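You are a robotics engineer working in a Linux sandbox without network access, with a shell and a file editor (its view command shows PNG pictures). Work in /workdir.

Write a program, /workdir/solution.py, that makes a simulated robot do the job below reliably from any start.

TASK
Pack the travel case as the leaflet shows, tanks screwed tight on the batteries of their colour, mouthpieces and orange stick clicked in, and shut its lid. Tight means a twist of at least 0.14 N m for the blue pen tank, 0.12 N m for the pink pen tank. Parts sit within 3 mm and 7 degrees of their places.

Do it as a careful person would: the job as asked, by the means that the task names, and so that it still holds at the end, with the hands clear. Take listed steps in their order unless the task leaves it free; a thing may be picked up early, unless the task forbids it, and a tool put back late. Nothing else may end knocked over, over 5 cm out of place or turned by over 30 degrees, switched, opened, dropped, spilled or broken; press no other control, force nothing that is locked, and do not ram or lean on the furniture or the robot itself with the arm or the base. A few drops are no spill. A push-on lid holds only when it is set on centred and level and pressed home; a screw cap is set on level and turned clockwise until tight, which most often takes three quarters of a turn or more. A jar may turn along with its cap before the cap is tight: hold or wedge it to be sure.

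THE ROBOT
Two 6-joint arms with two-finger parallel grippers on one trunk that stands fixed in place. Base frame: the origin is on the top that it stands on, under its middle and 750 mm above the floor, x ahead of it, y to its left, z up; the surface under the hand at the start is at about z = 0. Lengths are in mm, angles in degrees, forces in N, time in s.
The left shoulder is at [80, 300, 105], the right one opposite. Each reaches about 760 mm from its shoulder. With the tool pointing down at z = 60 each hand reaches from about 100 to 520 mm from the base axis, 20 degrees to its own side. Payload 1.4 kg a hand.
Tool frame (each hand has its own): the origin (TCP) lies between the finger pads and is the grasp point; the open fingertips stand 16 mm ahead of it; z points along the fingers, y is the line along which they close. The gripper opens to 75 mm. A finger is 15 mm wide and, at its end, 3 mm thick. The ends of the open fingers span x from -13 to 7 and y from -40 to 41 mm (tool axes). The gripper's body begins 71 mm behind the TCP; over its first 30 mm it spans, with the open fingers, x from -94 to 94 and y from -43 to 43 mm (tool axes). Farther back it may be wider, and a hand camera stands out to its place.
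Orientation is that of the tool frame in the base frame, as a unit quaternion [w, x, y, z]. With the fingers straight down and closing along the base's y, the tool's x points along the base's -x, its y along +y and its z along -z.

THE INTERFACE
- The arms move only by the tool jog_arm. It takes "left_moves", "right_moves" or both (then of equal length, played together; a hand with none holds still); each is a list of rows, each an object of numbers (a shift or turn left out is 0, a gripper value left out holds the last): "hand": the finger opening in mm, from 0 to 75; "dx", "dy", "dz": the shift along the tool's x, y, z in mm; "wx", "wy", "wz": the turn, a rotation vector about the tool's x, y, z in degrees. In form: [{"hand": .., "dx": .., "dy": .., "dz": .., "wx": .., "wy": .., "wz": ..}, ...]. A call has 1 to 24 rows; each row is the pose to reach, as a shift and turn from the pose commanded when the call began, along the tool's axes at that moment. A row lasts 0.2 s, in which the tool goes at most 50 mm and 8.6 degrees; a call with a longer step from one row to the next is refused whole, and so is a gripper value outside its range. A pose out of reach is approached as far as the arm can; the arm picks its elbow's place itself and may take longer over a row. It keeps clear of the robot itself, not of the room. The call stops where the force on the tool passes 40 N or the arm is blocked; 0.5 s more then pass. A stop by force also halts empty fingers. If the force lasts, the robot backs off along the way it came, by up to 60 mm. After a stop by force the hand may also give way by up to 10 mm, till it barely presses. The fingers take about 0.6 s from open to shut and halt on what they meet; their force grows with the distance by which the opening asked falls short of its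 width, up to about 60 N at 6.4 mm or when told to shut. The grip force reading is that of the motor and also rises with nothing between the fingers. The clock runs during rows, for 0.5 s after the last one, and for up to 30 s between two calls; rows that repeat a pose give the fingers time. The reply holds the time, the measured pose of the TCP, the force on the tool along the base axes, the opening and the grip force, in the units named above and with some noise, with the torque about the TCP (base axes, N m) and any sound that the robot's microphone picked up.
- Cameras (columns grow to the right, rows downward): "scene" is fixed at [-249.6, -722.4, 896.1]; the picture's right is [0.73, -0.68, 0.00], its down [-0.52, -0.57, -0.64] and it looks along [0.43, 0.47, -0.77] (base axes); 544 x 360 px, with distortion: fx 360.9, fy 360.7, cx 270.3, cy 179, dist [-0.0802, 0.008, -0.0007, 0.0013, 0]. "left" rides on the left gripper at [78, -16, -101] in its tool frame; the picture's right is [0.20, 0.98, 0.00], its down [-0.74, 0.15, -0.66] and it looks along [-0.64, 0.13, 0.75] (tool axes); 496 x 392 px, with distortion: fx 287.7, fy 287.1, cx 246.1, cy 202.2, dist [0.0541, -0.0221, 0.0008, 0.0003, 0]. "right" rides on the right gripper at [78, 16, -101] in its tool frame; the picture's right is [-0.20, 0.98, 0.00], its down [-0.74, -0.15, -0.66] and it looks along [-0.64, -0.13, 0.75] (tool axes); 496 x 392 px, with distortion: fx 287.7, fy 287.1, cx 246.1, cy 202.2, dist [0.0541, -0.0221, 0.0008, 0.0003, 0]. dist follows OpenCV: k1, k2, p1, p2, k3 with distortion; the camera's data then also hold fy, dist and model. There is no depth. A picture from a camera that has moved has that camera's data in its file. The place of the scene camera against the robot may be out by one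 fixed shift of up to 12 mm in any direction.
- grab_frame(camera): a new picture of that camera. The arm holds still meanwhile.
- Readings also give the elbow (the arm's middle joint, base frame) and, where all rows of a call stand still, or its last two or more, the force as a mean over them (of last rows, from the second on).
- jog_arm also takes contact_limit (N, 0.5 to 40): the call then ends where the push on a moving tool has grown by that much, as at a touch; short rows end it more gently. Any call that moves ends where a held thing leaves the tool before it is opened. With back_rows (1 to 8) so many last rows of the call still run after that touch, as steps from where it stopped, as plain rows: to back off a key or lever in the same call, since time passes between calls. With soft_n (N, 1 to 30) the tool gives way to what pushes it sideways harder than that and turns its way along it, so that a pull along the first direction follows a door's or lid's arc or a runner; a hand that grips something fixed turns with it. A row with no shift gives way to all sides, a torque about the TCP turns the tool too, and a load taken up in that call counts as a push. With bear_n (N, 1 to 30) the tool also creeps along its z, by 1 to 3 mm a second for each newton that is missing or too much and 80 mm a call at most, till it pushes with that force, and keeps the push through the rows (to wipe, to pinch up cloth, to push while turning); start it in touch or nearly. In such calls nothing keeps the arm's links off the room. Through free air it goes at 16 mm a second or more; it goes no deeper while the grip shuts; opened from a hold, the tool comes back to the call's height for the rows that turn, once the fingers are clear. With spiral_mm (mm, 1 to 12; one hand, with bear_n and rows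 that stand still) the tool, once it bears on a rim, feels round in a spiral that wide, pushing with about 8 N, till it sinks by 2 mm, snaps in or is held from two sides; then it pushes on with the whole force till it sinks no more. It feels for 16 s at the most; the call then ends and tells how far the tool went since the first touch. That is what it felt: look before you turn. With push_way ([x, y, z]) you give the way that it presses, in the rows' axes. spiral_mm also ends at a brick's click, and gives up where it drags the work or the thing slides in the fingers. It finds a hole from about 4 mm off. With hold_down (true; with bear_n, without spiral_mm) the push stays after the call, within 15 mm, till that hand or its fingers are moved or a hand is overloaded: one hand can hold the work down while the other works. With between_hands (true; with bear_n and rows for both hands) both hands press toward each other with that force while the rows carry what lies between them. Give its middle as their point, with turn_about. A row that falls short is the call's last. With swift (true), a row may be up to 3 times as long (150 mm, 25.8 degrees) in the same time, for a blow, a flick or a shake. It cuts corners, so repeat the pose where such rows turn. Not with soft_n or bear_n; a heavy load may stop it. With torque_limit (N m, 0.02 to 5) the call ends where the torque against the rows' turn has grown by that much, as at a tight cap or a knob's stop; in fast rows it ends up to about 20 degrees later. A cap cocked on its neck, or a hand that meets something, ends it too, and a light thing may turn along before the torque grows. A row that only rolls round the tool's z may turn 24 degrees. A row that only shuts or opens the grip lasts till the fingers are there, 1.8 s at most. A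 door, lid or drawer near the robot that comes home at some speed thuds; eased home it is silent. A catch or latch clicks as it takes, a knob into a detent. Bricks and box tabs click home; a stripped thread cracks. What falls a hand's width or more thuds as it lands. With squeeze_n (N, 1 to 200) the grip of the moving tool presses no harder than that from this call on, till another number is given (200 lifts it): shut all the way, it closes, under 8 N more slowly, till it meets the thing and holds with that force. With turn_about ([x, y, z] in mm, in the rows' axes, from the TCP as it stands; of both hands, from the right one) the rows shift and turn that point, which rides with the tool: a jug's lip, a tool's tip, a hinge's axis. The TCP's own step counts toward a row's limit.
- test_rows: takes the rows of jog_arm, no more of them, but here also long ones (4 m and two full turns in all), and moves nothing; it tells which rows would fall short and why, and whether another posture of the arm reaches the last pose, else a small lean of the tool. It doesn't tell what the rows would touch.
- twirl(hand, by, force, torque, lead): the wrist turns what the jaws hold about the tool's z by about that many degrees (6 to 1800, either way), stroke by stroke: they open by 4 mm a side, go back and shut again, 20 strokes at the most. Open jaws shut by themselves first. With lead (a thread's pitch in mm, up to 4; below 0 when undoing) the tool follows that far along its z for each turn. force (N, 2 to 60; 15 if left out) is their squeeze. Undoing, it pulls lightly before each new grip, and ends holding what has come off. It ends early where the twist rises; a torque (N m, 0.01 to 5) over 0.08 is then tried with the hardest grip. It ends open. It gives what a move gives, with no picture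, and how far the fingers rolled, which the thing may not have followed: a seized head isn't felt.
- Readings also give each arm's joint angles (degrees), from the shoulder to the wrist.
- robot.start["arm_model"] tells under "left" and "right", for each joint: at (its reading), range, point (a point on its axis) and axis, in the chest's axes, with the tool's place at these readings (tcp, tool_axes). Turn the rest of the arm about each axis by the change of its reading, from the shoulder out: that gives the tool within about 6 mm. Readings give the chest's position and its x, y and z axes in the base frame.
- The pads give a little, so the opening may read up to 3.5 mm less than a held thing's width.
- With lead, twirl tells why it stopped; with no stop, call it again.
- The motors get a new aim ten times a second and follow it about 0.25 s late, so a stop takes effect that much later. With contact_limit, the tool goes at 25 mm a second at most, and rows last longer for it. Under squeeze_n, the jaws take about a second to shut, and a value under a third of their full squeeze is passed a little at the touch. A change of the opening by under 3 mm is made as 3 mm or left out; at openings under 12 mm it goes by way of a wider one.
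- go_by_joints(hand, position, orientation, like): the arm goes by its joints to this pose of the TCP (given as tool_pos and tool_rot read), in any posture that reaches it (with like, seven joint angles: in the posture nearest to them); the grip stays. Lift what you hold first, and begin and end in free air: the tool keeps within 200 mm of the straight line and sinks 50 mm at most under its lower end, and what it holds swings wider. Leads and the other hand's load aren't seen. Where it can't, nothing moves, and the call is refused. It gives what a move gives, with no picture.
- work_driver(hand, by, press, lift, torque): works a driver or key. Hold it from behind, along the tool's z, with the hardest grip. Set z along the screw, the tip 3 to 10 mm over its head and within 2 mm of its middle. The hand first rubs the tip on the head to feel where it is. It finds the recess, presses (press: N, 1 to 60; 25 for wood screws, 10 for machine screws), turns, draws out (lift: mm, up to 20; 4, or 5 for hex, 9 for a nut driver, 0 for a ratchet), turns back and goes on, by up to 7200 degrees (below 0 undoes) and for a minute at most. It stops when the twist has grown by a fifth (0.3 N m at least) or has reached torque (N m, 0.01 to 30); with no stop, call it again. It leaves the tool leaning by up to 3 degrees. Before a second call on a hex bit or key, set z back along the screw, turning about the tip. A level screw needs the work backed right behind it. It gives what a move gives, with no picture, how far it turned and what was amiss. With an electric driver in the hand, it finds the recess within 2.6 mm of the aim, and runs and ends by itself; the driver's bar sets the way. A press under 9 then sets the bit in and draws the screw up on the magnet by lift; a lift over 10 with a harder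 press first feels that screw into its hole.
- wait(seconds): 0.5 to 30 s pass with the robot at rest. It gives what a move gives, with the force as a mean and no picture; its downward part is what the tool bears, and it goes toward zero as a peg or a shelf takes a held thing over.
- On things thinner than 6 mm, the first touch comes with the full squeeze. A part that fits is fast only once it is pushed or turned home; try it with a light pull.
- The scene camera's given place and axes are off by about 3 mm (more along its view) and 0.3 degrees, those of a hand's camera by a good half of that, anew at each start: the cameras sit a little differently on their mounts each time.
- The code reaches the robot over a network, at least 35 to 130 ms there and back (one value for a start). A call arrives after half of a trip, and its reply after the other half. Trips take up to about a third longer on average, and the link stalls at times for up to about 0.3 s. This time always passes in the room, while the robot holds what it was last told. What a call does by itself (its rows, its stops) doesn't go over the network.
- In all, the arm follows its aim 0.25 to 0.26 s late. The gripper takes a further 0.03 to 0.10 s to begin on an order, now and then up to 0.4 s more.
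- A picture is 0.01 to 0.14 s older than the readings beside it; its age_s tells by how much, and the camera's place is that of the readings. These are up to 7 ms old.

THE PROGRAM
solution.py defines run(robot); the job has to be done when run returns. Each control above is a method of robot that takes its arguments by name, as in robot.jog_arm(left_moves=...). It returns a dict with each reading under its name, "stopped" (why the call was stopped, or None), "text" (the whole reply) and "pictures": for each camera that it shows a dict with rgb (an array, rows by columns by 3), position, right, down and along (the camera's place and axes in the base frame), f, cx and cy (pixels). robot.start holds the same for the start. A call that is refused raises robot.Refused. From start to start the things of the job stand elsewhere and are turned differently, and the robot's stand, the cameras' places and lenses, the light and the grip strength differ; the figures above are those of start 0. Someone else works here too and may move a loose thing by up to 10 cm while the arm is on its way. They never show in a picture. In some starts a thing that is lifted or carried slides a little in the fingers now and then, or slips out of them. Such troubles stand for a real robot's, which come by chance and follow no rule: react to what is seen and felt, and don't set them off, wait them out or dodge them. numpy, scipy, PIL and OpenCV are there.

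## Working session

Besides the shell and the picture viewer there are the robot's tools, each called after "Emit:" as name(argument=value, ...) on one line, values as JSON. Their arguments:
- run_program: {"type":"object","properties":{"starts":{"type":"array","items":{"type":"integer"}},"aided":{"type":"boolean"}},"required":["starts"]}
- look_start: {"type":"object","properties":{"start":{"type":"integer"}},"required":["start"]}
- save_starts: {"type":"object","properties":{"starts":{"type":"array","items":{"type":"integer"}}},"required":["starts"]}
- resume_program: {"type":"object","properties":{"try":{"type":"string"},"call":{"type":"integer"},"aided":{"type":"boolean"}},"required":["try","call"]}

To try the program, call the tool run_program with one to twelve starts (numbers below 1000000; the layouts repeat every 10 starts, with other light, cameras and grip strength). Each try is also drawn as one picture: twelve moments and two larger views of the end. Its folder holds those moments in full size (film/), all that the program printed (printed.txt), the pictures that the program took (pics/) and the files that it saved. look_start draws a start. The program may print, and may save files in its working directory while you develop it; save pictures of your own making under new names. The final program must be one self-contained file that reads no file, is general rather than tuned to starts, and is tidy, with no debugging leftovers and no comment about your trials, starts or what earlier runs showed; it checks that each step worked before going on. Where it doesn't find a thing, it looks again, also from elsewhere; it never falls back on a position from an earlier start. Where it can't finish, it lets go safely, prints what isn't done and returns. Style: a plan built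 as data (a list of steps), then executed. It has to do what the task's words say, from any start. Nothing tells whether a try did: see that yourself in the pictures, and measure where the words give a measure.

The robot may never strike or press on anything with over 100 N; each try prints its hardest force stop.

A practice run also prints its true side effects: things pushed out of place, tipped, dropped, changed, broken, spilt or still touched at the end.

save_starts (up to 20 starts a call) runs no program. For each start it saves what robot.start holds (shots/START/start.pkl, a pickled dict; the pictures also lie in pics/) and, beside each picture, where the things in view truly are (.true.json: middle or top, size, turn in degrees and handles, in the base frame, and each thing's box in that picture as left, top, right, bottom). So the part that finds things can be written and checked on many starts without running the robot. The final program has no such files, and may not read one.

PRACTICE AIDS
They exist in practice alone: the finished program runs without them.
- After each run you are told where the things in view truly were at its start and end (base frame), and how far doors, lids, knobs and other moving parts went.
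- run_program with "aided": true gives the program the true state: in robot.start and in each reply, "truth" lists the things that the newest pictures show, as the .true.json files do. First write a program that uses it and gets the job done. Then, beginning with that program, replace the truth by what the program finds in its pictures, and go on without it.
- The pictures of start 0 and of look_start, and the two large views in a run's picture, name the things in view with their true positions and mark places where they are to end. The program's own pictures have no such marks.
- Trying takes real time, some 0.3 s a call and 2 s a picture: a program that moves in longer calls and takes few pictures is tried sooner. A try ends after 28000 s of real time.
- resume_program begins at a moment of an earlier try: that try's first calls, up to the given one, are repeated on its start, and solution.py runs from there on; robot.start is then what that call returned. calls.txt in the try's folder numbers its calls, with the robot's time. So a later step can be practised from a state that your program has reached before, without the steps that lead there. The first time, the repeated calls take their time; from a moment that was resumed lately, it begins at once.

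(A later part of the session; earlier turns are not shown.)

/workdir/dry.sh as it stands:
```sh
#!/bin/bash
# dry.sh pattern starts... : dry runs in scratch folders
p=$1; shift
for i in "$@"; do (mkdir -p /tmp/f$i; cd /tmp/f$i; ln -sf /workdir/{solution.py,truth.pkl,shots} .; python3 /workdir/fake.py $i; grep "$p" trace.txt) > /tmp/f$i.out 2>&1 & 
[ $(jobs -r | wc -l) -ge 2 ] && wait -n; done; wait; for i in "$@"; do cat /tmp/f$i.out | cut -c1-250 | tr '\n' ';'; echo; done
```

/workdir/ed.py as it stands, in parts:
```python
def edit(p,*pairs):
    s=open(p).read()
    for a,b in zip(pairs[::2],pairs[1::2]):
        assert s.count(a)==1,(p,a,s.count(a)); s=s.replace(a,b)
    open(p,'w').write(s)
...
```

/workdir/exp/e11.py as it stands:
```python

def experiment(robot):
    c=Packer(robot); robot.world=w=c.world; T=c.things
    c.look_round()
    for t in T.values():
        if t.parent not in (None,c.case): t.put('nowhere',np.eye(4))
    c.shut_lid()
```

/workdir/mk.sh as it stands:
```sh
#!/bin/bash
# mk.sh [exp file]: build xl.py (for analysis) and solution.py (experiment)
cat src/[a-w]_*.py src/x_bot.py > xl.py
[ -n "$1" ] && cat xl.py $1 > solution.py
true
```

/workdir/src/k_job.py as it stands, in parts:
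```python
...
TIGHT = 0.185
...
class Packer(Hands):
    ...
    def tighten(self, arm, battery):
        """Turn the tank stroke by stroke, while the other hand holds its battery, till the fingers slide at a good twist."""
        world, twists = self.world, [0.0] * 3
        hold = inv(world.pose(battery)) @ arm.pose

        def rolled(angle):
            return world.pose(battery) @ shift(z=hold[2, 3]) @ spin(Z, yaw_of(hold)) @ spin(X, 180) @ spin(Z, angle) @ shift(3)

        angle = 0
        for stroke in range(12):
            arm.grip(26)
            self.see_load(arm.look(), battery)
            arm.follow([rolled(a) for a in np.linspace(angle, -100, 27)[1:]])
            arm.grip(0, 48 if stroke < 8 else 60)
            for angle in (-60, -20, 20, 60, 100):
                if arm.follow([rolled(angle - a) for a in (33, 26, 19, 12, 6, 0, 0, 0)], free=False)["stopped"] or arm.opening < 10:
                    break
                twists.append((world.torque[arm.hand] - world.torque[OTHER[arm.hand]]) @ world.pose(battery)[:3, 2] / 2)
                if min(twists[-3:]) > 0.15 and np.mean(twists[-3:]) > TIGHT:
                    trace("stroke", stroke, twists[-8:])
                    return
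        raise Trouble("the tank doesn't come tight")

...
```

```bash
cd /workdir && cat src/j_hands.py src/x_bot.py
```

```text
# ---------------------------------------------------------------- taking and setting parts

FINGERTIP, TILT = 16.3, 9.0
ALL_ROUND = range(0, 360, 10)


def rings(*sizes):
    """The middle of a plane and, for each (radius, count), a ring of points round it."""
    return [(0.0, 0.0)] + [(r * math.cos(a), r * math.sin(a)) for r, count in sizes for a in np.arange(count) * 2 * np.pi / count]


def from_above(height, yaws=ALL_ROUND, lean=0.0):
    """Tool poses in a standing part's frame, with the fingertips down to that height on it."""
    return [shift(z=height) @ spin(Z, yaw) @ spin(Y, 180 - lean) @ shift(z=-FINGERTIP) for yaw in yaws]


def from_the_side(station, past, yaws=ALL_ROUND, way=1, lean=0.0):
    """Tool poses in a part's frame, across its axis and with the fingertips so far past it; x runs that way along it."""
    return [shift(z=station) @ spin(Z, yaw) @ spin(Y, -90 * way) @ shift(z=past) @ spin(Y, -lean) @ shift(z=-FINGERTIP) for yaw in yaws]


def raised(T, mm):
    return shift(z=mm) @ T


def tipped(corner, tilt):
    """A turn about a corner that raises what lies toward +x and +y of it."""
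    return frame(corner) @ spin(X, tilt) @ spin(Y, -tilt) @ inv(frame(corner))


def between_pads(local, shape):
    """A part's pose in the tool's frame, once the pads have squared it up between them."""
    axis = local[:3, 2]
    if isinstance(shape, Round):
        face = unit(Y - axis[1] * axis)
    else:
        face = max((sign * local[:3, k] for k in (0, 1) for sign in (-1, 1)), key=lambda v: v[1])
    pivot = local[:3, 3] + axis * ((10 * Z - local[:3, 3]) @ axis)
    return frame(pivot * vec(1, 0, 1), turn(np.degrees(np.cross(face, Y)))) @ frame(-pivot) @ local


class Hands(Cell):
    def body_of(self, thing):
        while isinstance(thing.parent, Thing):
            thing = thing.parent
        return thing

    def root_of(self, thing):
        """The part that a thing is fitted to and that stands by itself, or the thing."""
        while isinstance(thing.parent, Thing) and thing.parent.parent is not None:
            thing = thing.parent
        return thing

    def see(self, arm, body):
        view = arm.look()
        if not self.sight(view, body):
            raise Trouble(f"the {body.name} isn't where it was")
        return view

    def see_part(self, view, part):
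        """Note how a part stands or lies in its place."""
        part = self.root_of(part)
        if part.seat[2, 2] < 0.5:
            play, leans = (0.2, 0.4, 1.5, 1, 0.3, 0.5), rings()
        elif part.shape.length > 60:
            play, leans = (0.4, 0.4, 0.1, 2, 2, 0.5), rings((2, 6), (4, 10), (6.2, 12), (8.5, 16))
        else:
            play, leans = (0.4, 0.4, 0.1, 0.8, 0.8, 0.5), rings()
        fit = self.world.fit_part(view, part, part.seat, part.seat @ shift(z=8), play, [(0, 0, 0, a, b, 0) for a, b in leans])
        trace("part", part.name, fit.share, fit.count, fit.miss)
        if fit.share > 0.55 and fit.count > 10:
            part.local, part.untouched = fit.local, False
        return fit

    def see_load(self, view, part):
        """Note how a part sits between the fingers."""
        fit = self.world.fit_part(view, part, part.seat, shift(z=10), (0.6, 0.25, 0.6, 0.7, 2, 1), [(0, 0, 0, 0, a, 0) for a in (0, -2, 2)])
        trace("load", part.name, fit.share, fit.count, fit.miss, fit.local[:3, 3], fit.local[:3, 2] * 57.3)
        if fit.share > 0.55 and fit.count > 10:
            part.local = fit.local
        return fit

    def attach(self, part, arm):
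        part.put(arm.hand, between_pads(inv(arm.pose) @ self.world.pose(part), part.shape))

    def take(self, arm, part, grips, width, force, lift, later=lambda grip: []):
        world, body = self.world, self.body_of(part)
        self.park(self.arms[OTHER[arm.hand]])
        opening, here = width + 18, world.pose(part)
        ways = [(0.02 * abs(arm.roll(here @ G)) - hover, [here @ G, raised(here @ G, max(hover, lift))] + later(G))
                for G in grips for hover in (28, 18)]
        poses = arm.best(ways, opening, [thing for thing, _ in world.family(part)], checked=2)
        if poses is None:
            raise Trouble(f"no room to take the {part.name}")
        grip = inv(here) @ poses[0]
        arm.travel(poses[1], opening)
        self.see_part(self.see(arm, body), part)
        arm.slide(world.pose(part) @ grip, 8)
        self.see_part(self.see(arm, body), part)
        arm.settle(world.pose(part) @ grip, across=0.6)
        got = arm.grip(0, force)
        world.belief.doubt(body, 0.3, 0.2)
        self.see(arm, body)
        self.attach(part, arm)
        trace("grip", part.name, got, part.local[:3, 3], part.local[:3, 2] * 57.3)
        world.belief.doubt(body, 0.3, 0.2)
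        arm.slide(raised(arm.pose, lift), 5)
        self.see_load(arm.look(), part)

    def insert(self, arm, part, base, entry, depth, yaws=ALL_ROUND, spare_turn=0, hover=12, click=0):
        """Bring a held part's lower end into a hole whose mouth is at entry on base, and so deep.

        A part that has to click is pushed with up to that many newtons.
        """
        world, body, root, heard = self.world, self.body_of(base), self.root_of(base), len(self.world.sounds)

        def goal(gap, yaw, aside=(0, 0)):
            return world.pose(base) @ entry @ shift(*aside, gap) @ spin(Z, yaw) @ inv(part.local)

        def sunk():
            p = (inv(world.pose(base) @ entry) @ world.pose(part))[:3, 3]
            trace("sunk", p, world.force[arm.hand])
            return -p[2]

        def look():
            view = self.see(arm, body)
            if base is not body:
                self.see_part(view, base)
            return view

        def clicks(T):
            upright = world.pose(body) @ root.seat @ inv(world.pose(root)) @ goal(0, yaw)
            for _ in range(click // 2 + 4):
                deep, force = sunk(), world.force[arm.hand][2]
                inside = deep - force / 10 > 1.5
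                if "snap" in world.sounds[heard:] or deep > depth + 1.5 or force > (click if inside else 11):
                    break
                if arm.bear(upright if inside else T, 2.5)["stopped"]:
                    break
            arm.ease()
            return "snap" in world.sounds[heard:]

        ways = [(0.02 * abs(arm.roll(goal(0, yaw - spare_turn / 2))),
                 [goal(hover, yaw)] + [goal(-depth, yaw - turned) for turned in range(0, spare_turn + 1, 30)]) for yaw in yaws]
        poses = arm.best(ways, arm.opening + 8, [] if base is body else [base], loaded=False)
        if poses is None:
            raise Trouble(f"no room to set the {part.name}")
        yaw = yaw_of(inv(world.pose(base) @ entry) @ poses[0] @ part.local)
        arm.travel(goal(hover, yaw))
        self.see_load(look(), part)
        for attempt, aside in enumerate(2 * rings() + 2 * rings((0.7, 5)) + rings((1.4, 7))):
            arm.slide(goal(3, yaw, aside), 6, free=attempt == 0)
            if attempt < 2 or attempt % 3 == 0 or click:
                look()
            trace("ready", arm.settle(goal(2.5, yaw, aside), part.local[:3, 3], across=0.45))
            arm.slide(goal(-2 if click else -min(depth, 4) - 1.5, yaw, aside), 2, free=False)
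            if clicks(goal(0, yaw, aside)) if click else sunk() > min(depth / 2, 2):
                break
        else:
            raise Trouble(f"the {part.name} doesn't go in")
        if depth > 4 and not click:
            arm.slide(raised(arm.pose, sunk() - depth - 1), 3, free=False)
        sunk()

    def let_go(self, arm, part, parent, local, wider=10, rise=25):
        arm.ease()
        arm.grip(arm.opening + wider)
        part.put(parent, local)
        arm.slide(raised(arm.pose, rise), 8)

    def lean_for(self, arm, seat, station, past, turns, corner=None):
        """How a hand has to lean along a part to lay it on its seat in the case."""
        ways, case = [], self.world.pose(self.things["case"])
        for lean in (0, 8, 16, 24, -10):
            T = min((seat @ G for G in from_the_side(station, past, turns, lean=lean)), key=lambda T: T[2, 2])
            dipped = tipped(corner, TILT) @ T if corner else T
            ways.append((abs(lean - 4) / 8, [case @ raised(T, 45), case @ raised(dipped, 20), case @ raised(dipped, 6), case @ T]))
        poses = arm.best(ways, 30, loaded=False, checked=2)
        if poses is None:
            raise Trouble(f"the {arm.hand} hand can't reach into the case")
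        return round(-math.degrees(math.asin((case @ seat)[:3, 2] @ poses[0][:3, 2])))

    def lay(self, arm, part, seat, turns, drop, corner=None):
        """Lower a part that is held level to so far above its seat in the case, turned about itself to suit the hand.

        A square part goes in by its corner of least x and y, which is first dipped in and slid into the pocket's.
        """
        world, case = self.world, self.things["case"]
        seat = seat @ spin(Z, min(turns, key=lambda a: (seat @ spin(Z, a) @ inv(part.local))[2, 2]))
        ends = np.outer((0, max(T[2, 3] + thing.shape.length for thing, T in world.family(part))), Z)
        clear = FOAM_TOP + part.shape.thickness / 2 - seat[2, 3]

        def goal(gap, aside=(0, 0), tilt=0):
            return world.pose(case) @ shift(*aside, gap) @ tipped(corner or 0 * Z, tilt) @ seat @ inv(part.local)

        def heights():
            off = apply(inv(world.pose(case)) @ world.pose(part), ends) - apply(seat, ends)
            trace("at", off, world.force[arm.hand])
            return off[:, 2]

        tilt, shove = (TILT, 2.5) if corner else (0, 0)
        arm.travel(goal(clear + 22))
        self.see_load(self.see(arm, case), part)
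        for aside in np.array([(0, 0), (0, 0), (1, 0), (-1, 0), (0, 1), (0, -1), (2, 0), (-2, 0)]):
            arm.slide(goal(clear + 4, aside + shove, tilt), 6)
            self.see_load(self.see(arm, case), part)
            trace("ready", arm.settle(goal(clear + 2, aside + shove, tilt), across=0.5))
            if corner:
                arm.slide(goal(clear - 3.5, aside + shove, tilt), 2, free=False)
                arm.slide(goal(clear - 3.5, aside - shove, tilt), 2, free=False)
            arm.follow([goal(clear - 4 + f * (drop + 2.5 - clear), aside - shove * (1 - 0.8 * f), tilt * max(1 - 1.5 * f, 0))
                        for f in np.linspace(0, 1, 8)], free=False)
            for _ in range(2):
                if heights().mean() > drop + 1.5:
                    arm.bear(goal(drop, aside), 2.5)
            self.see_load(self.see(arm, case), part)
            if heights().mean() < drop + 2 and heights().max() < drop + 4.5:
                break
        else:
            raise Trouble(f"the {part.name} doesn't go into its pocket")
        self.let_go(arm, part, case, seat, 8)
        fit = world.fit_part(self.see(arm, case), part, part.seat, part.seat @ shift(z=30), (2,) * 6)
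        trace("lies", fit.share, fit.count, apply(fit.local, ends) - apply(seat, ends))

    def meeting(self, giver, taker, part, grips, rolls, spare):
        """Where to hold a part out, at one of the wrist's rolls and with room to roll on, and which grip suits the taker."""
        world, s = self.world, SIDE[giver.hand]
        clear = {arm: world.clearance(arm.hand, 50, partner=False) for arm in (giver, taker)}
        ranked = []
        for x, y, z, pitch, roll in itertools.product((260, 300, 340), (-40, 0, 40), (250, 290, 330), (45, 60), rolls):
            T = pointing((x, s * y, z), -50 * s, pitch, roll) @ shift(z=-60)
            giving = [giver.joints(T @ spin(Z, more)) for more in spare]
            if min(map(joint_room, giving)) < 5:
                continue
            poses = [T @ part.local @ G for G in grips]
            k = int(np.argmax([joint_room(inverse(taker.hand, pose)) for pose in poses]))
            taking = [taker.joints(poses[k] @ shift(z=-back)) for back in (0, 45)]
            room = min(map(joint_room, giving + taking))
            if room > 5:
                gap = min(clear[giver](np.array(giving)).min(), clear[taker](np.array(taking)).min())
                held = world.balls(giver.hand, np.array(giving), 26, loaded=False)
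                between = min(apart(*world.balls(taker.hand, q, 50), *held).min() for q in taking)
                ranked.append((min(room, 15) + min(gap, 40) + 2 * min(between, 25), gap, between, T, grips[k]))
        _, gap, between, T, grip = max(ranked, key=lambda entry: entry[0], default=(0, 0, 0, None, None))
        trace("meet", gap, between, len(ranked))
        if gap < 20 or between < 6:
            raise Trouble("no room for the hands to meet")
        return T, grip

    def meet(self, giver, taker, part, grips, rolls, spare=(0,)):
        """Hold a part out and close the other hand on it."""
        world = self.world
        self.park(taker)
        T, grip = self.meeting(giver, taker, part, grips, rolls, spare)
        giver.travel(T)
        self.see_load(giver.look(), part)
        taker.travel(world.pose(part) @ grip @ shift(z=-45), 50)
        for back in (45, 22, 0):
            taker.settle(world.pose(part) @ grip @ shift(z=-back), across=2, along=2)
            fit = world.fit_offered(taker.look(), part)
            trace("offered", fit.share, fit.count, fit.miss)
            if fit.share < 0.4:
                raise Trouble(f"the {part.name} isn't seen in the other hand")
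            fit.take()
        taker.settle(world.pose(part) @ grip, across=0.7, along=0.7)
        got = taker.grip(0)
        self.attach(part, taker)
        trace("taken", got, part.local[:3, 3], part.local[:3, 2] * 57.3, world.force[taker.hand])

    def withdraw(self, arm, opening, mm):
        arm.grip(opening)
        arm.slide(arm.pose @ shift(z=-mm))
        self.park(arm)

import pickle, time
np.set_printoptions(precision=2,suppress=True,linewidth=170)
def rdpose(r,h):
    q=r[h+'_tool_rot']; return frame(r[h+'_tool_pos'],Rotation.from_quat([q[1],q[2],q[3],q[0]]).as_matrix())
def rdq(r,h): return np.delete(np.array(r[h+'_joint angles']),2)
TRACE=[]; REC=[None]
def _fmt(a):
    if isinstance(a,(float,np.floating)): return '%.2f'%a
    if isinstance(a,(tuple,list,np.ndarray)): return '['+' '.join(_fmt(b) for b in a)+']'
    return str(a)
def trace(*a):
    TRACE.append('%d '%(len(REC[0].log) if REC[0] else 0)+' '.join(_fmt(b) for b in a))
def snapshot(w):
    return dict(x=w.belief.x.copy(),P=w.belief.P.astype(np.float32),q=dict(w.q),opening=dict(w.opening),
                things={n:(getattr(t.parent,'name',t.parent),None if t.local is None else t.local.copy(),t.seat,t.untouched) for n,t in w.things.items()})
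class Rec:
    def __init__(s,robot): s.r=robot; s.start=robot.start; s.log=[]; s.world=None; s.Refused=getattr(robot,'Refused',ValueError); REC[0]=s
    def __getattr__(s,name):
        def f(**k):
            r=getattr(s.r,name)(**k)
            s.log.append([name,k,r,snapshot(s.world) if name=='grab_frame' and s.world else None])
            odd=[(a,v) for a,v in r.items() if not a.startswith(('left_','right_','left j','right j','chest','clock','text','pictures','truth','taken','stop'+'s so','stopped in')) and v]
            if odd: trace('   !',name,odd)
            return r
        return f
    def save(s):
        pickle.dump(MOVES,open('moves.pkl','wb'))
        pickle.dump((s.start,s.log),open('log.pkl','wb')); open('trace.txt','w').write('\n'.join(TRACE)+'\n')
def run(robot):
    rec=Rec(robot)
    try: experiment(rec)
    except Exception:
        import traceback; trace(traceback.format_exc()); print(' | '.join(l.strip() for l in TRACE[-1].split('\n') if l.strip().startswith('File')).replace('File "solution.py", ','')[-200:],TRACE[-1].strip().split('\n')[-1])
    finally: rec.save()

def save_state(c,tag):
    w=c.world; S=snapshot(w); S['P']=w.belief.P.copy(); S['aims']={h:(a.aim,a.aim_doubt) for h,a in c.arms.items()}
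    pickle.dump(S,open(f'state_{tag}.pkl','wb'))
def load_state(c,path):
    S=pickle.load(open(path,'rb')); w=c.world; w.belief.x,w.belief.P=S['x'],S['P'].astype(float)
    for n,(p,l,seat,u) in S['things'].items(): t=w.things[n]; t.parent,t.local,t.seat,t.untouched=w.things.get(p,p),l,seat,u
    for h,a in c.arms.items():
        if 'aims' in S: a.aim,a.aim_doubt=S['aims'][h]
    c.survey=lambda:None

MOVES=[]
def _follow(self,poses,free=True,_f=Arm.follow,**o):
    q0=self.q; goal=self.reachable(poses[-1]); doubt=self.aim_doubt; r=_f(self,poses,free,**o)
    MOVES.append((len(REC[0].log),self.hand,len(poses),free,q0,goal,self.q,doubt)); return r
Arm.follow=_follow
```

```bash
cd /workdir && cat src/g_world.py src/f_belief.py
```

```text
# ---------------------------------------------------------------- the world as the program knows it

LINK_BALLS = [(1, [(0, 0, z) for z in range(0, 265, 44)], 42),
              (2, [(0, 0, 0), (-40, 0, 30)] + [(-60, 0, z) for z in range(65, 246, 45)], 38),
              (3, [(-15, 0, 35)], 36), (4, [(0, 0, 0), (-30, 0, 0), (-55, 0, 0), (0, 0, 40), (0, 0, 70)], 33),
              (6, [(x, y, -80) for x in (-70, -44, -18) for y in (-28, 0, 28)], 19)]
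POLE = Solid([(x + r * a, r * b, z) for x, z, r in ((0, 0, 50), (0, 60, 45), (-260, 700, 45)) for a in (-1, 1) for b in (-1, 1)])


def hand_balls(hand, opening):
    """Balls (x, y, z, radius) that fill the fingers and the camera, in the tool's frame."""
    balls = [(85, -17 * SIDE[hand], -111, 20)] + [(x, -0.2 * x * SIDE[hand], -112, 12) for x in (5, 30, 55)]
    for z, back, radius in ((14.3, -5.8, 2), (9, -10, 2.3), (2, -16, 3), (-7, -23, 3.8), (-19, -33, 6), (-36, -45, 9.5), (-56, -66, 14)):
        for x in np.linspace(6 - radius, back, 2 + int(-back // 18)):
            balls += [(x, s * (opening / 2 + radius), z, radius) for s in (-1, 1)]
    return np.array(balls, float)


def filling(shape):
    """Balls that fill a part."""
    if isinstance(shape, Round):
        return np.array([(0, 0, z, max(r0, r1)) for z0, z1, r0, r1, _ in shape.sections
                         for z in np.linspace(z0, z1, 2 + int((z1 - z0) / 9))])
    return np.array([(x, 0, z, y) for hx, y, z0, z1, _, _ in shape.boxes for x in (y - hx, hx - y)
                     for z in np.linspace(z0, z1, 4)])


def apart(a, ra, b, rb):
    """The least distance between two sets of balls, for each row of their centres."""
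    return (np.linalg.norm(a[:, :, None] - b[:, None], axis=3) - ra[:, None] - rb).min((1, 2))


class View:
    """A hand camera's picture, and the arm's joints and opening at that time."""

    def __init__(self, hand, pic, q, opening):
        self.hand, self.pic, self.q, self.opening = hand, pic, q, opening


class World:
    def __init__(self, start):
        self.things = catalogue()
        self.bodies = [thing for thing in self.things.values() if thing.parent is None]
        self.belief = Belief(self.bodies)
        self.q, self.read, self.opening, self.force, self.torque, self.sounds = {}, {}, {}, {}, {}, []
        self.note(start)

    def note(self, reply):
        for hand in SIDE:
            w, x, y, z = reply[f"{hand}_tool_rot"]
            self.read[hand] = frame(reply[f"{hand}_tool_pos"], Rotation.from_quat([x, y, z, w]).as_matrix())
            q = inverse(hand, self.read[hand])
            if hand in self.q and np.abs(q - self.q[hand]).max() > 0.3:
                self.belief.stir(hand, q - self.q[hand])
            self.q[hand], self.opening[hand] = q, reply[f"{hand}_gripper_width"]
            self.force[hand], self.torque[hand] = vec(*reply[f"{hand}_force"]), vec(*reply[f"{hand}_wrist_torque"])
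        if reply.get("heard"):
            self.sounds.append(str(reply["heard"]))

    def pose(self, thing):
        if isinstance(thing, str):
            return self.belief.tool(thing, self.q[thing])
        return self.belief.body(thing) if thing.parent is None else self.pose(thing.parent) @ thing.local

    def family(self, thing):
        """A thing or a hand's load, with all that rides on it, as (thing, pose in the first one's frame)."""
        found = [] if isinstance(thing, str) else [(thing, np.eye(4))]
        for child in self.things.values():
            if child.parent == thing:
                found += [(rider, child.local @ T) for rider, T in self.family(child)]
        return found

    def solids(self, parents, without=()):
        return [solid.at(self.pose(parent) @ T) for parent in parents for thing, T in self.family(parent)
                if thing not in without for solid in thing.shape.solids]

    def balls(self, hand, q, opening, loaded=True):
        """Centres, for each row of joint readings, and radii of balls that fill an arm and its load."""
        L = self.belief.links(hand, np.atleast_2d(q))
        ends = [hand_balls(hand, opening)]
        for thing, T in self.family(hand) if loaded else []:
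            ends.append(filling(thing.shape))
            ends[-1][:, :3] = apply(T, ends[-1][:, :3])
        ends = np.vstack(ends)
        centres = [apply(L[k], pts) for k, pts, _ in LINK_BALLS] + [apply(L[6], ends[:, :3])]
        return np.concatenate(centres, 1), np.concatenate([[r] * len(pts) for _, pts, r in LINK_BALLS] + [ends[:, 3]])

    def robot_mask(self, pic, camera):
        """Where the arms stand in the scene camera's picture."""
        mask = np.zeros((pic.height, pic.width), np.float32)
        for hand in SIDE:
            centres, radii = self.balls(hand, self.q[hand], self.opening[hand])
            for p, r in zip(apply(inv(camera), centres[0]), radii):
                if p[2] > 50:
                    cv2.circle(mask, np.rint(pic.pixels(p)).astype(int).tolist(), int((r + 6) * pic.f[0] / p[2]), 1, -1)
        return mask

    def spots(self, body):
        return [(apply(T, p), colour) for thing, T in self.family(body) for p, colour in thing.shape.spots]

    # ------------------------------------------------------------ seeing

    def camera(self, view, x=None):
        return self.belief.tool(view.hand, view.q, x) @ self.belief.mount(view.hand, x)

    def hand_solids(self, view):
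        return [solid.at(inv(self.belief.mount(view.hand))) for solid in finger_solids(view.opening) + [RAIL]]

    def hand_mask(self, view):
        mask = np.zeros((view.pic.height, view.pic.width), np.float32)
        load = [solid.at(inv(self.camera(view))) for solid in self.solids([view.hand])]
        for solid in self.hand_solids(view) + load:
            cv2.fillConvexPoly(mask, cv2.convexHull(np.rint(view.pic.pixels(solid.corners)).astype(np.int32)), 1)
        return cv2.dilate(mask, np.ones((13, 13), np.uint8))

    def outline(self, view, members):
        """A function that gives the edges of a group of things that the camera can see, for a pose of the group."""
        things = [thing for thing, _ in members]
        fingers = self.hand_solids(view)
        mate = OTHER[view.hand]
        others = self.solids(self.bodies + list(SIDE), things) + [solid.at(self.pose(mate)) for solid in finger_solids(self.opening[mate])]
        others = [solid.at(inv(self.camera(view))) for solid in others]
        own = [[solid.at(T) for solid in thing.shape.solids] for thing, T in members]

        def visible(pose):
            eye, found = inv(pose)[:3, 3], []
            for i, (thing, T) in enumerate(members):
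                E = moved(T, thing.shape.outline(apply(inv(T), eye)))
                E = E[view.pic.frames(apply(pose, E[:, :3]))]
                found.append(unhidden(E, eye, sum(own[:i] + own[i + 1:], []), 0.8))
            E = unhidden(moved(pose, np.vstack(found)), np.zeros(3), others, 0.8)
            for solid in fingers:
                E = E[~solid.hides(1.6 * E[:, :3], np.zeros(3), 2.0)]
            return moved(inv(pose), E)
        return visible

    def fit_fingers(self, view):
        """Learn where the camera sits on the hand from the outline of the empty fingers."""
        def model(x):
            return inv(self.belief.mount(view.hand, x))
        start, _, S = self.belief.expect(model, [view.hand])
        E = finger_edges(view.opening, MOUNT[view.hand][:3, 3])
        E = E[view.pic.frames(apply(start, E[:, :3]))]
        fit = fit_pose(view.pic, lambda _: E, start, np.linalg.inv(S), reaches=(12, 9, 6, 4, 3, 2, 2))
        if fit.share > 0.6:
            self.belief.learn(model, [view.hand], fit)
        return fit

    def fit_body(self, view, body, guesses=(), around=0.0):
        """Fit a body, with all that stands on it: from where it is believed to be, around there, and from guesses (x, y, yaw)."""
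        def model(x):
            return inv(self.camera(view, x)) @ self.belief.body(body, x)
        prior, _, S = self.belief.expect(model, [view.hand, body])
        visible = self.outline(view, [(thing, T) for thing, T in self.family(body) if thing.untouched])
        starts = [inv(self.camera(view)) @ shift(x, y) @ spin(Z, yaw) for x, y, yaw in guesses]
        around = min(max(around, 3 * math.sqrt(S[0, 0] + S[1, 1])), 35)
        if around > 5 and len(visible(prior)) > 10:
            starts += sweep(view.pic, self.hand_mask(view), visible(prior), prior, around, min(around / 5, 5))
        fits = [fit_pose(view.pic, visible, prior, np.linalg.inv(S), prior, (5, 4, 3, 2, 2))]
        fits += [fit_pose(view.pic, visible, start, np.linalg.inv(S), prior, (8, 8, 6, 5, 4, 3, 2, 2)) for start in starts]
        fit = max(fits, key=lambda f: f.share * f.count)
        miss = twist_of(inv(prior) @ fit.pose)
        fit.surprise = math.sqrt(miss @ np.linalg.solve(S, miss))
        fit.take = lambda: self.belief.learn(model, [view.hand, body], fit)
        return fit

    def fit_offered(self, view, part):
        """Fit what the other hand holds, and so learn how the two hands stand to each other."""
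        def model(x):
            return inv(self.camera(view, x)) @ self.belief.tool(part.parent, self.q[part.parent], x) @ part.local
        floor = np.diag(np.square([0.8, 0.8, 0.8, 0.7, 0.7, 0.7]))
        prior, _, S = self.belief.expect(model, list(SIDE), floor)
        visible = self.outline(view, self.family(part))
        plane = frame(apply(prior, 40 * Z))
        starts = sweep(view.pic, self.hand_mask(view), moved(inv(plane) @ prior, visible(prior)), plane, 22, 2.5)
        fits = [fit_pose(view.pic, visible, start, np.linalg.inv(S), prior, (6, 6, 5, 4, 3, 2, 2))
                for start in [prior] + [start @ inv(plane) @ prior for start in starts]]
        fit = max(fits, key=lambda f: f.share * f.count)
        fit.miss = twist_of(inv(prior) @ fit.pose)
        fit.take = lambda: self.belief.learn(model, list(SIDE), fit, floor)
        return fit

    def fit_part(self, view, part, local, pivot, play, tries=((0,) * 6,), reaches=(6, 4, 3, 3, 2.5)):
        """Fit a part that sits at local on its parent, with some play (mm, degrees) in the frame pivot, from each try at it."""
        seat = inv(self.camera(view)) @ self.pose(part.parent) @ pivot
        visible = self.outline(view, [(thing, inv(pivot) @ local @ T) for thing, T in self.family(part)])
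        fits = [fit_pose(view.pic, visible, seat @ twist(v), loose(*play), seat, reaches) for v in tries]
        for fit in fits:
            fit.miss = twist_of(inv(seat) @ fit.pose)
            fit.local = pivot @ twist(fit.miss) @ inv(pivot) @ local
        return max(fits, key=lambda f: f.share * f.count - np.sum(np.square(f.miss / play)))

    # ------------------------------------------------------------ keeping clear

    def floor(self, pts):
        """Away from the things of the job the table's load is unknown, so the arms stay the higher the farther out."""
        away = np.full(pts.shape[:-1], np.inf)
        for body in self.bodies:
            local = apply(inv(self.pose(body)), pts)[..., :2]
            away = np.minimum(away, np.linalg.norm(np.maximum(np.abs(local) - body.shape.ground, 0), axis=-1))
        return np.clip(1.8 * (away - 75), 0, 245)

    def clearance(self, hand, opening, without=(), loaded=True, partner=True):
        """A function that gives, for rows of joint readings, the arm's least distance to anything."""
        solids = self.solids(self.bodies, without) + [POLE]
        planes = np.vstack([solid.planes for solid in solids]).astype(np.float32)
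        cuts = np.cumsum([0] + [len(solid.planes) for solid in solids[:-1]])
        other = OTHER[hand]
        mate, mate_radii = self.balls(other, self.q[other], self.opening[other])
        upper, outer = len(LINK_BALLS[0][1]), sum(len(pts) for _, pts, _ in LINK_BALLS[:3])
        foot = apply(shift(60, 300 * SIDE[hand]), [(0, y, z) for y, z in ((-65, -35), (65, -35), (0, 10), (0, 55))])

        def least(q):
            centres, radii = self.balls(hand, q, opening, loaded)
            free, r = centres[:, upper:].astype(np.float32), radii[upper:]
            gaps = np.maximum.reduceat(free @ planes[:, :3].T + planes[:, 3], cuts, axis=2).min(2)
            gaps = (np.minimum(gaps, free[..., 2] - self.floor(free)) - r).min(1)
            trunk = np.concatenate([centres[:, :upper], np.broadcast_to(foot, (len(centres), 4, 3))], 1)
            gaps = np.minimum(gaps, apart(centres[:, outer:], radii[outer:], trunk, np.r_[radii[:upper], [48] * 4]))
            return np.minimum(gaps, apart(centres, radii, mate, mate_radii) - 4) if partner else gaps
        return least


def route(start, goal, clearance, margin):
    """Corner points of a free way between two sets of joint readings, or None."""
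    ends = np.array([start, goal])
    allowed = clearance(ends) - 1.5

    def free(a, b):
        way = np.linspace(a, b, 2 + int(np.abs((b - a) * JOINT_REACH).sum() / 16))
        gone = np.linalg.norm((way[:, None] - ends) * JOINT_REACH, axis=2)
        need = np.minimum(margin, (allowed + 0.12 * gone).min(1))
        return all((clearance(way[k::4]) >= need[k::4]).all() for k in range(min(4, len(way))))

    def length(path):
        return np.linalg.norm(np.diff(path, axis=0) * JOINT_REACH, axis=1).sum()

    def branch(tree, k):
        return [] if k is None else branch(tree, tree[k][1]) + [tree[k][0]]

    if free(start, goal):
        return [start, goal]
    rng, trees, paths = np.random.default_rng(0), [[(start, None)], [(goal, None)]], []
    for attempt in range(1200):
        spread = 6 + min(attempt / 6, 45)
        q = start + (goal - start) * rng.uniform() if attempt % 3 else ends[rng.integers(2)]
        q = np.clip(q + rng.normal(size=6) * spread * vec(0.6, 1, 1, 1, 0.5, 1), JOINT_LOW + 4, JOINT_HIGH - 4)
        if clearance(q)[0] < margin / 2:
            continue
        joined = []
        for tree in trees:
            k = int(np.argmin([length([node, q]) for node, _ in tree]))
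            if free(tree[k][0], q):
                tree.append((q, k))
                joined.append(branch(tree, len(tree) - 1))
        if len(joined) == 2:
            paths.append(joined[0] + joined[1][-2::-1])
        if len(paths) >= 3:
            break
    for path in paths:
        k = 1
        while k < len(path) - 1:
            if free(path[k - 1], path[k + 1]):
                del path[k]
            else:
                k += 1
    return min(paths, key=length, default=None)


# ---------------------------------------------------------------- where the hands and the bodies truly are

class Belief:
    """A Kalman filter over each arm's errors and the place (x, y, yaw) of each body on the table."""

    OFFSET, SAG, PLAY, FOOT, CAMERA = (slice(6 * k, 6 * k + 6) for k in range(5))
    PLAY_SIGMA = vec(0.12, 0.08, 0.08, 0.12, 0.15, 0.25)
    ARM_SIGMA = np.r_[2.5, 2.0, 2.0, 3.5, 2.5, 2.5, 0.01, 0.15, 0.25, 0.7, 1.0, 0.01, PLAY_SIGMA,
                      1.5, 1.5, 1.5, 0.3, 0.3, 0.3, 1.5, 1.5, 2.2, 0.15, 0.15, 0.15]
    FIT_FLOOR = np.diag(np.square([0.08, 0.08, 0.08, 0.06, 0.06, 0.06]))

    def __init__(self, bodies):
        self.slots = {hand: np.arange(30) + 30 * k for k, hand in enumerate(SIDE)}
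        self.slots.update({body: np.arange(3) + 60 + 3 * k for k, body in enumerate(bodies)})
        self.x = np.zeros(60 + 3 * len(bodies))
        self.P = np.diag(np.square(np.r_[self.ARM_SIGMA, self.ARM_SIGMA, np.ones(3 * len(bodies))]))

    def of(self, key, x=None):
        return (self.x if x is None else x)[self.slots[key]]

    def slack(self, hand, q, x=None):
        """True joint angles less those that are read."""
        e = self.of(hand, x)
        return e[self.OFFSET] + e[self.SAG] * weight_torques(hand, q) + e[self.PLAY]

    def links(self, hand, q, x=None):
        foot = twist(self.of(hand, x)[self.FOOT])
        return [foot @ T for T in links(hand, q + self.slack(hand, q, x))]

    def tool(self, hand, q, x=None):
        return self.links(hand, q, x)[-1]

    def mount(self, hand, x=None):
        return MOUNT[hand] @ twist(self.of(hand, x)[self.CAMERA])

    def body(self, body, x=None):
        px, py, yaw = self.of(body, x)
        return shift(px, py) @ spin(Z, yaw)

    def joints(self, hand, T):
        """The joint readings at which the tool truly is at T, or None."""
        true = inverse(hand, inv(twist(self.of(hand)[self.FOOT])) @ T)
        return None if true is None else true - self.slack(hand, true - self.slack(hand, true))

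    def put(self, body, place, mm, deg):
        k = self.slots[body]
        self.x[k], self.P[k, :], self.P[:, k] = place, 0, 0
        self.doubt(body, mm, deg)

    def doubt(self, body, mm, deg):
        k = self.slots[body]
        self.P[k, k] += np.square([mm, mm, deg])

    def stir(self, hand, travel):
        """A joint that moves takes up its play anew."""
        k, keep = self.slots[hand][self.PLAY], 0.3 + 0.65 * np.exp(-np.abs(travel) / 2)
        self.x[k] *= keep
        self.P[k, :] *= keep[:, None]
        self.P[:, k] *= keep
        self.P[k, k] += (1 - keep ** 2) * self.PLAY_SIGMA ** 2

    def expect(self, model, keys, floor=FIT_FLOOR, x=None):
        """The pose that model(x) gives, its slopes, and its covariance."""
        x = self.x if x is None else x
        pose, H = model(x), np.zeros((6, len(x)))
        for k in np.concatenate([self.slots[key] for key in keys]):
            H[:, k] = twist_of(inv(pose) @ model(x + 0.01 * np.eye(len(x))[k])) / 0.01
        return pose, H, H @ self.P @ H.T + floor

    def learn(self, model, keys, fit, floor=FIT_FLOOR):
        """Take in a fit that was made with what expect gave as its prior."""
        x = self.x
        for _ in range(3):
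            pose, H, S = self.expect(model, keys, floor, x)
            gain = self.P @ H.T @ np.linalg.inv(S)
            miss = twist_of(inv(pose) @ fit.pose)
            x = self.x + gain @ (miss + H @ (x - self.x))
            if np.abs(miss).max() < 1:
                break
        P = self.P - gain @ (S - np.linalg.inv(np.linalg.inv(S) + fit.info)) @ gain.T
        self.x, self.P = x, (P + P.T) / 2
```

```bash
cd /workdir && cat src/d_things.py src/e_search.py && cat fake.py ed.py tr.sh rs.sh stats.py scan.py
```

```text
# ---------------------------------------------------------------- the things of the job

# The way each colour leans from grey, in the logarithms of red, green and blue.
HUE = {"blue": vec(-.17, -.06, .23), "pink": vec(.24, -.21, -.03), "orange": vec(.44, -.01, -.43),
       "green": vec(-.27, .27, 0), "yellow": vec(.3, .18, -.48), "brown": vec(.2, -.02, -.18),
       "red": vec(.54, -.28, -.26), "brass": vec(.24, .07, -.31), "lining": vec(-.37, -.05, .42)}
# How the colour changes from a part to what lies behind it.
AWAY = {"blue": vec(1, .8, .3), "pink": vec(.2, 1, .6), "orange": vec(-.1, .6, 1), "green": vec(1, .2, .6),
        "yellow": vec(-.2, 0, 1), "brown": vec(.6, .9, 1), "red": vec(0, 1, 1), "brass": vec(-.3, .1, 1)}

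FOAM_TOP = 22.0
RINGS = {"brown": 54, "green": 18, "yellow": -18, "red": -54}
RING_X = 88
COIL_HOLES = [(x, 58) for x in (-88, -56, -24, 8)]
PEN_SLOTS = {"pink": -23, "blue": -55}
LID_OPEN, LID_DEPTH = 112.0, 34.0


def on_axis(colour, *heights):
    return [(z * Z, colour) for z in heights]


def battery(colour):
    away, fade = AWAY[colour], 0.2 - unit(HUE[colour])
    return Round([(0, 3.2, 6.8, 6.8, ANY), (3.2, 61.8, 6.75, 6.75, away), (61.8, 70, 6.9, 6.9, ANY), (70, 74, 3, 3, AWAY["brass"])],
                 on_axis(colour, 28, 46), lines=[(3.2, 6.9, -fade), (55.6, 6.9, away), (58, 6.9, -away), (61.8, 6.9, fade)])


def tank(colour):
    away, fade = AWAY[colour], 0.2 - unit(HUE[colour])
    return Round([(0, 8, 6.9, 6.9, ANY), (8, 36.7, 6.55, 6.55, away), (36.7, 45, 6.9, 6.9, ANY)],
                 on_axis(colour, 22), lines=[(8, 6.9, -fade), (36.7, 6.9, fade), (45, 6.9, ANY)], bore=2.95)


def refill(colour):
    away = AWAY[colour]
    return Round([(0, 3.3, 9.5, 9.5, ANY), (3.3, 24.3, 9.5, 9.5, away), (24.3, 26, 9.5, 9.5, None), (26, 30.5, 9.5, 7.2, None),
                  (30.5, 40, 7.2, 7.2, away), (40, 46, 3.5, 3.5, None)],
                 on_axis(colour, 12, 38), lines=[(3.3, 9.5, -away), (24.3, 9.5, away), (30.5, 7.2, -away)])


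MOUTHPIECE = Round([(0, 6, 2.6, 2.6, LIGHTER), (6, 13, 4.6, 4, LIGHTER), (13, 20, 4, 4.3, LIGHTER)], on_axis("black", 13))
COIL = Round([(0, 24.3, 5.35, 5.35, ANY), (24.3, 26, 5.35, 3, None)], on_axis("brass", 18),
             lines=[(15.5, 5.35, vec(-.1, .3, 1)), (18, 5.35, vec(-.5, -.7, -1))])
CAR_PLUG = Round([(0, 3, 2.5, 2.5, None), (3, 10, 6, 9.4, LIGHTER), (10, 37.6, 9.4, 9.4, LIGHTER), (37.6, 49.4, 10.3, 10.3, ANY)],
                 on_axis("black", 12, 30), lines=[(37.6, 10.3, LIGHTER)])
WALL_PLUG = Block([(7.5, 3, 0, 15.7, 0, None), (15, 10.9, 15.7, 46, 3.1, ANY)], [], slot=(6.1, 2.4))
STICK = Block([(6, 2.3, 0, 10, 0, ANY), (8.75, 4.5, 10, 38, 1.5, AWAY["orange"])], on_axis("orange", 16, 30))


class Holder:
    ground = 100, 75

    def __init__(self, top, sockets):
        self.top, self.spots = top, []
        self.solids = [box((-100, 100), (-75, 75), (0, top))]
        self.rim = np.vstack([rim_edges(oblong(0, 0, 100, 75), top, ANY, 3.5)]
                             + [round_edge((x, y, top), r, LIGHTER, round(3 * r)) for x, y, r in sockets])

    def outline(self, eye):
        return self.rim


class Case:
    ground = 112.5, 80

    def __init__(self):
        self.top = FOAM_TOP
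        self.solids = [box((-112.5, 112.5), (-80, 80), (0, FOAM_TOP))]
        self.marks = np.vstack(
            [round_edge((RING_X, y, FOAM_TOP), 13.5, AWAY[c] - 0.3, 32) for c, y in RINGS.items()]
            + [round_edge((43, y, FOAM_TOP), 5, AWAY[c] - 0.3, 14) for c, y in PEN_SLOTS.items()]
            + [round_edge((x, y, FOAM_TOP), 6.05, LIGHTER, 20) for x, y in COIL_HOLES]
            + [rim_edges(oblong(0, 0, 109.3, 76.9), FOAM_TOP, -LIGHTER, 4.5)])
        plug = [(-101, 9), (-84.6, 9), (-84.6, 15.5), (-53.3, 15.5), (-53.3, 9.75), (-21.4, 9.75)]
        pens = [(-68, -73), (-42, -73)]
        for y in sorted(PEN_SLOTS.values()):
            side = [(-42, 7.53), (16.5, 7.53), (16.5, 5.3), (30.7, 5.3)]
            pens += [(x, y - w) for x, w in side] + [(x, y + w) for x, w in side[::-1]]
        pens += [(-42, -5), (-68, -5)]
        for y in sorted(PEN_SLOTS.values())[::-1]:
            pens += [(-68, y + 7.53), (-101, y + 7.53), (-101, y - 7.53), (-68, y - 7.53)]
        pockets = oblong(25, 18, 26, 11), [(x, 18 - w) for x, w in plug] + [(x, 18 + w) for x, w in plug[::-1]], pens
        self.rims = np.vstack([rim_edges(p, FOAM_TOP, LIGHTER) for p in pockets])
        self.spots = ([(vec(RING_X, y + side, FOAM_TOP), c) for c, y in RINGS.items() for side in (-11.5, 11.5)]
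                      + [(vec(x, y, FOAM_TOP), "foam") for x in (-95, -40, 25, 62) for y in (-70, -39, 0, 41, 68)]
                      + [(vec(x, y, 12), "black") for x in (-113, 113) for y in (-60, 0, 60)]
                      + [(vec(x, y, 12), "black") for x in (-80, 0, 80) for y in (-81, 84)]
                      + [(vec(x, y, 0), "white") for x in (-135, 135) for y in (-95, -30)])

    def outline(self, eye):
        sight = eye - self.rims[:, :3]
        facing = np.sum(sight * self.rims[:, 6:9], 1) < -0.15 * np.linalg.norm(sight, axis=1)
        return np.vstack([self.marks, self.rims[facing]])


class Lid:
    """In its own frame the hinge is the x axis, and the shut lid lies toward -y."""
    solids = [box((-112.5, 112.5), (-161, 0), (0, LID_DEPTH))]
    spots = [(vec(x, y, LID_DEPTH - 4), "lining") for x in (-75, 0, 75) for y in (-40, -125)]

    @staticmethod
    def hinged(angle):
        return shift(0, 81, FOAM_TOP) @ spin(X, -angle)

    @staticmethod
    def outline(eye):
        return NO_EDGES


class Thing:
    """A shape, and where it is: on the table (no parent), on another thing, or in a hand (the hand's name).

    Its seat is where it belongs on its parent; local is where it was last seen there.
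    """

    def __init__(self, name, shape, parent=None, local=None):
        self.name, self.shape, self.parent, self.local = name, shape, parent, local
        self.seat, self.untouched = local, True

    def put(self, parent, local):
        self.parent, self.local, self.seat, self.untouched = parent, local, local, False


def catalogue():
    columns, case = (-69, -23, 23, 69), Thing("case", Case())
    stand = Thing("pen parts holder", Holder(20, [(x, y, r) for x in (-70, -20) for y, r in ((45, 7.6), (-2, 7.6), (-50, 3.6))]))
    tray = Thing("refill holder", Holder(14, [(x, y, r) for x in columns for y, r in ((48, 10.1), (-1, 6.1))]))
    things = [case, stand, tray, Thing("lid", Lid, case, Lid.hinged(LID_OPEN)),
              Thing("blue battery", battery("blue"), stand, shift(-70, 45, 4)),
              Thing("pink battery", battery("pink"), stand, shift(-20, 45, 4)),
              Thing("pink tank", tank("pink"), stand, shift(-70, -2, 8)),
              Thing("blue tank", tank("blue"), stand, shift(-20, -2, 8)),
              Thing("blue mouthpiece", MOUTHPIECE, stand, shift(-70, -50, 14)),
              Thing("pink mouthpiece", MOUTHPIECE, stand, shift(-20, -50, 14)),
              Thing("wall plug", WALL_PLUG, stand, shift(55, 35, 4)),
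              Thing("stick", STICK, stand, shift(55, -40, 10)),
              Thing("car plug", CAR_PLUG, tray, shift(-25.1, -50, 21) @ spin(Y, 90))]
    for i, (x, colour) in enumerate(zip(columns, ("green", "yellow", "brown", "red"))):
        things += [Thing(f"{colour} refill", refill(colour), tray, shift(x, 48, 4)),
                   Thing(f"coil {i + 1}", COIL, tray, shift(x, -1, 5))]
    return {thing.name: thing for thing in things}


# ---------------------------------------------------------------- finding a body anywhere in a picture

GRID = 3.0


def likeness(pic):
    """For each colour's name, a picture of how like it each pixel is, from 0 to 1."""
    logs = np.log(pic.smooth + 10)
    small = cv2.resize(logs, None, fx=1 / 8, fy=1 / 8, interpolation=cv2.INTER_AREA)
    light = small.mean(2)
    cast = np.median((small - light[..., None])[light > np.percentile(light, 70)], 0)
    white = cv2.GaussianBlur(cv2.dilate(light, np.ones((13, 13), np.uint8)), (0, 0), 4)
    dark = cv2.resize(white, (pic.width, pic.height)) - logs.mean(2)
    tint = logs - cast - logs.mean(2, keepdims=True)
    strength = np.linalg.norm(tint, axis=2)
    maps = {"black": (dark - 0.6) / 0.4 - 4 * np.maximum(strength - 0.15, 0), "white": (0.6 - dark) / 0.3,
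            "foam": np.minimum((tint[..., 2] - tint[..., 0]) / 0.06, np.minimum((0.25 - strength) / 0.1, (1.1 - dark) / 0.3))}
    for name, hue in HUE.items():
        along = tint @ unit(hue)
        maps[name] = (along - 1.3 * np.sqrt(np.maximum(strength ** 2 - along ** 2, 0)) - 0.04) / 0.14
    return {name: np.clip(m, 0, 1).astype(np.float32) for name, m in maps.items()}


def search(pic, camera, hidden, spots, middle, half, count=3):
    """The places (score, x, y, yaw) near middle at which a body's coloured spots suit the picture best."""
    pad = int(max(np.linalg.norm(p[:2]) for p, _ in spots) / GRID) + 2
    xs, ys = (middle[k] + GRID * np.arange(-int(half[k] / GRID) - pad, int(half[k] / GRID) + pad) for k in range(2))
    ground = np.stack(np.meshgrid(xs, ys, [0.0], indexing="ij"), -1)[:, :, 0]
    maps, views, layers = likeness(pic), {}, []
    for p, colour in spots:
        z = round(p[2] / 2) * 2
        if (z, colour) not in views:
            pts = apply(inv(camera), ground + z * Z)
            uv = pic.pixels(pts)
            seen = (pic.frames(pts) & (pic.sample(uv, hidden) < 0.5)).astype(np.float32)
            like = pic.sample(uv, maps[colour]) * seen
            if colour in HUE and colour != "lining":
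                like = cv2.dilate(like, np.ones((2, 2), np.uint8)) - 1.5 * cv2.blur(like, (17, 17))
            elif colour == "black":
                like = like - 0.7 * cv2.blur(like, (21, 21))
            views[z, colour] = (np.maximum(like, 0) - 0.3) * seen
        layers.append(views[z, colour])
    n, m = len(xs) - 2 * pad, len(ys) - 2 * pad
    best, heading = np.full((n, m), -np.inf, np.float32), np.zeros((n, m))
    for yaw in range(0, 360, 2):
        score = np.zeros((n, m), np.float32)
        for layer, (i, j, _) in zip(layers, np.rint(apply(spin(Z, yaw), [p for p, _ in spots]) / GRID).astype(int) + pad):
            score += layer[i:i + n, j:j + m]
        heading[score > best] = yaw
        np.maximum(best, score, out=best)
    found = []
    for _ in range(count):
        i, j = np.unravel_index(best.argmax(), best.shape)
        found.append((best[i, j] / len(spots), xs[i + pad], ys[j + pad], heading[i, j]))
        best[max(i - 8, 0):i + 9, max(j - 8, 0):j + 9] = -np.inf
    return found
# dry run of solution.py: perfect arm; vision is stubbed with the truth
import pickle,sys,time,numpy as np
g={'__name__':'sol'}; exec(compile(open('solution.py').read(),'solution.py','exec'),g); globals().update({k:v for k,v in g.items() if not k.startswith('__')})
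TR=pickle.load(open('truth.pkl','rb')); NM={'case':'case','pen parts holder':'stand','refill holder':'tray'}
class Fake:
    Refused=ValueError
    def __init__(s,i):
        s.start=pickle.load(open(f'shots/{i}/start.pkl','rb')); s.T={h:rdpose(s.start,h) for h in SIDE}; s.w={h:75. for h in SIDE}; s.t=0; s.n=0; s.p=0
    def reply(s):
        r={'heard':'snap','stopped':None,'text':'','clock':s.t}; s.n+=1
        for h in SIDE:
            x,y,z,w=Rotation.from_matrix(s.T[h][:3,:3]).as_quat()
            r.update({h+'_tool_pos':list(s.T[h][:3,3]),h+'_tool_rot':[w,x,y,z],h+'_gripper_width':s.w[h],h+'_force':[0,0,0],h+'_wrist_torque':[0,0,0],h+'_finger_force':0,h+'_joint angles':list(np.insert(inverse(h,s.T[h]),2,0))})
        return r
    def jog_arm(s,**k):
        for h in SIDE:
            rows=k.get(h+'_moves',[]); T0=s.T[h]; assert len(rows)<=24
            for r in rows:
                T=T0@twist([r.get(a,0) for a in('dx','dy','dz','wx','wy','wz')]); d=twist_of(inv(s.T[h])@T)
                assert np.linalg.norm(d[:3])<=50 and (np.linalg.norm(d[3:])<=8.6 or np.linalg.norm(d[3:5])<.01 and abs(d[5])<=24),d
                assert joint_room(inverse(h,T))>-.5,(h,inverse(h,T)); s.T[h]=T; s.t+=.2
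                if 'hand' in r: s.w[h]=max(r['hand'],getattr(s,'width',0)) if r['hand']<3 else r['hand']
        s.t+=.5; return s.reply()
    def wait(s,**k): return s.reply()
    twirl=wait
    def go_by_joints(s,hand,position,orientation):
        w,x,y,z=orientation; s.T[hand]=frame(position,Rotation.from_quat([x,y,z,w]).as_matrix()); return s.reply()
    def grab_frame(s,camera): s.p+=1; return {'pictures':s.start['pictures']}
class F:
    share=1;count=200;surprise=0
    def take(s): pass
def fit_part(self,view,part,local,*a,**k): f=F(); f.local=local; return f
g['TIGHT']=-1; F.miss=np.zeros(6); World.fit_offered=lambda *a:F(); World.fit_fingers=lambda *a:F(); World.fit_body=lambda *a:F(); World.fit_part=fit_part
for i in map(int,sys.argv[1:]):
    Cell.scene_guesses=lambda self,shots:{b:[(1,*TR[i%10][NM[b.name]])]*3 for b in self.world.bodies}
    f=Fake(i); t=time.time(); del TRACE[:]; run(f); print(i,'calls',f.n,'pics',f.p,'robot s %.0f'%f.t,'cpu %.1f'%(time.time()-t))
def edit(p,*pairs):
    s=open(p).read()
    for a,b in zip(pairs[::2],pairs[1::2]):
        assert s.count(a)==1,(p,a,s.count(a)); s=s.replace(a,b)
    open(p,'w').write(s)
def between(p,a,b,new):
    s=open(p).read(); i=s.index(a); j=s.index(b,i+1) if b else len(s); open(p,'w').write(s[:i]+new+s[j:])
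#!/bin/bash
# tr.sh run [start] : filtered trace
cat runs/$(printf %03d $1)_start${2:-*}/trace.txt | grep -v "sight\|guess\|fingers\|^ \|^Trace" | cut -c1-200
#!/bin/bash
# rs.sh exp state_file step : build solution.py that resumes
./mk.sh $1; sed -i "s#^RESUME=None#RESUME=('$(realpath $2)',$3)#" solution.py; grep -c "^RESUME=(" solution.py
import sys,glob,re
for d in sorted(glob.glob(f'runs/{int(sys.argv[1]):03d}_*')):
    n=[];ev=[];step=None
    for l in open(d+'/trace.txt'):
        if '=====' in l: n.append(0); step=l.split('=====')[1].split()[0]
        elif ' ready ' in l or ' stroke ' in l and 0: n[-1]+=1
        elif ' ! ' in l or ' wide ' in l or ' again' in l: ev.append(f'{step}:'+re.sub(r'[\[\]]','',l.strip().replace('   ! ','').replace('jog_arm','').replace('heard ',''))[:70])
    ev=[e for e in ev if 'snap' not in e]
    print(d[9:],n,'; '.join(ev)[:600])
import sys,glob,re,pickle,numpy as np
for d in sorted(glob.glob(f'runs/{int(sys.argv[1]):03d}_*')):
    st,log=pickle.load(open(d+'/log.pkl','rb')); seen={}; ev=[]
    for i,e in enumerate(log):
        for t in e[2].get('truth',[]) if e[0]=='grab_frame' else []:
            if t['name'] in('travel case','pen parts holder','refill holder','travel case leaflet','green towel','blue staff t-shirt'):
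                p=np.array(t['centre'][:2]+[t.get('yaw',0)])
                if t['name'] in seen and np.abs(p-seen[t['name']]).max()>1.5: ev.append(f"{i} {t['name']} {p-seen[t['name']]}")
                if t['name'] not in seen or np.abs(p-seen[t['name']]).max()>1.5: seen[t['name']]=p
    for l in open(d+'/trace.txt'):
        if ' load ' in l:
            v=[float(x) for x in re.findall(r'-?\d+\.\d+',l)]
            if 'wall plug' not in l and (v[0]<.6 or np.abs(v[1:4]).max()>1.0 or np.abs(v[4:7]).max()>2.5): ev.append(l.split(']')[0].replace('load ',''))
    print(d[9:],'; '.join(ev)[:500])
```

```bash
cd /workdir && python3 - <<'E'
from ed import *
edit('src/k_job.py','if min(twists[-3:]) > 0.15 and','if min(twists[-3:]) > 0.8 * TIGHT and')
E
./mk.sh exp/e11.py; ./dry.sh " lid " 0 2
```

```text
0 calls 62 pics 18 robot s 155 cpu 6.0;45 lid 21.61 left [-1 30 0 1] 29.58 15;
2 calls 60 pics 18 robot s 137 cpu 5.4;44 lid 20.44 right [-1 46 0 1] 27.26 22;
```

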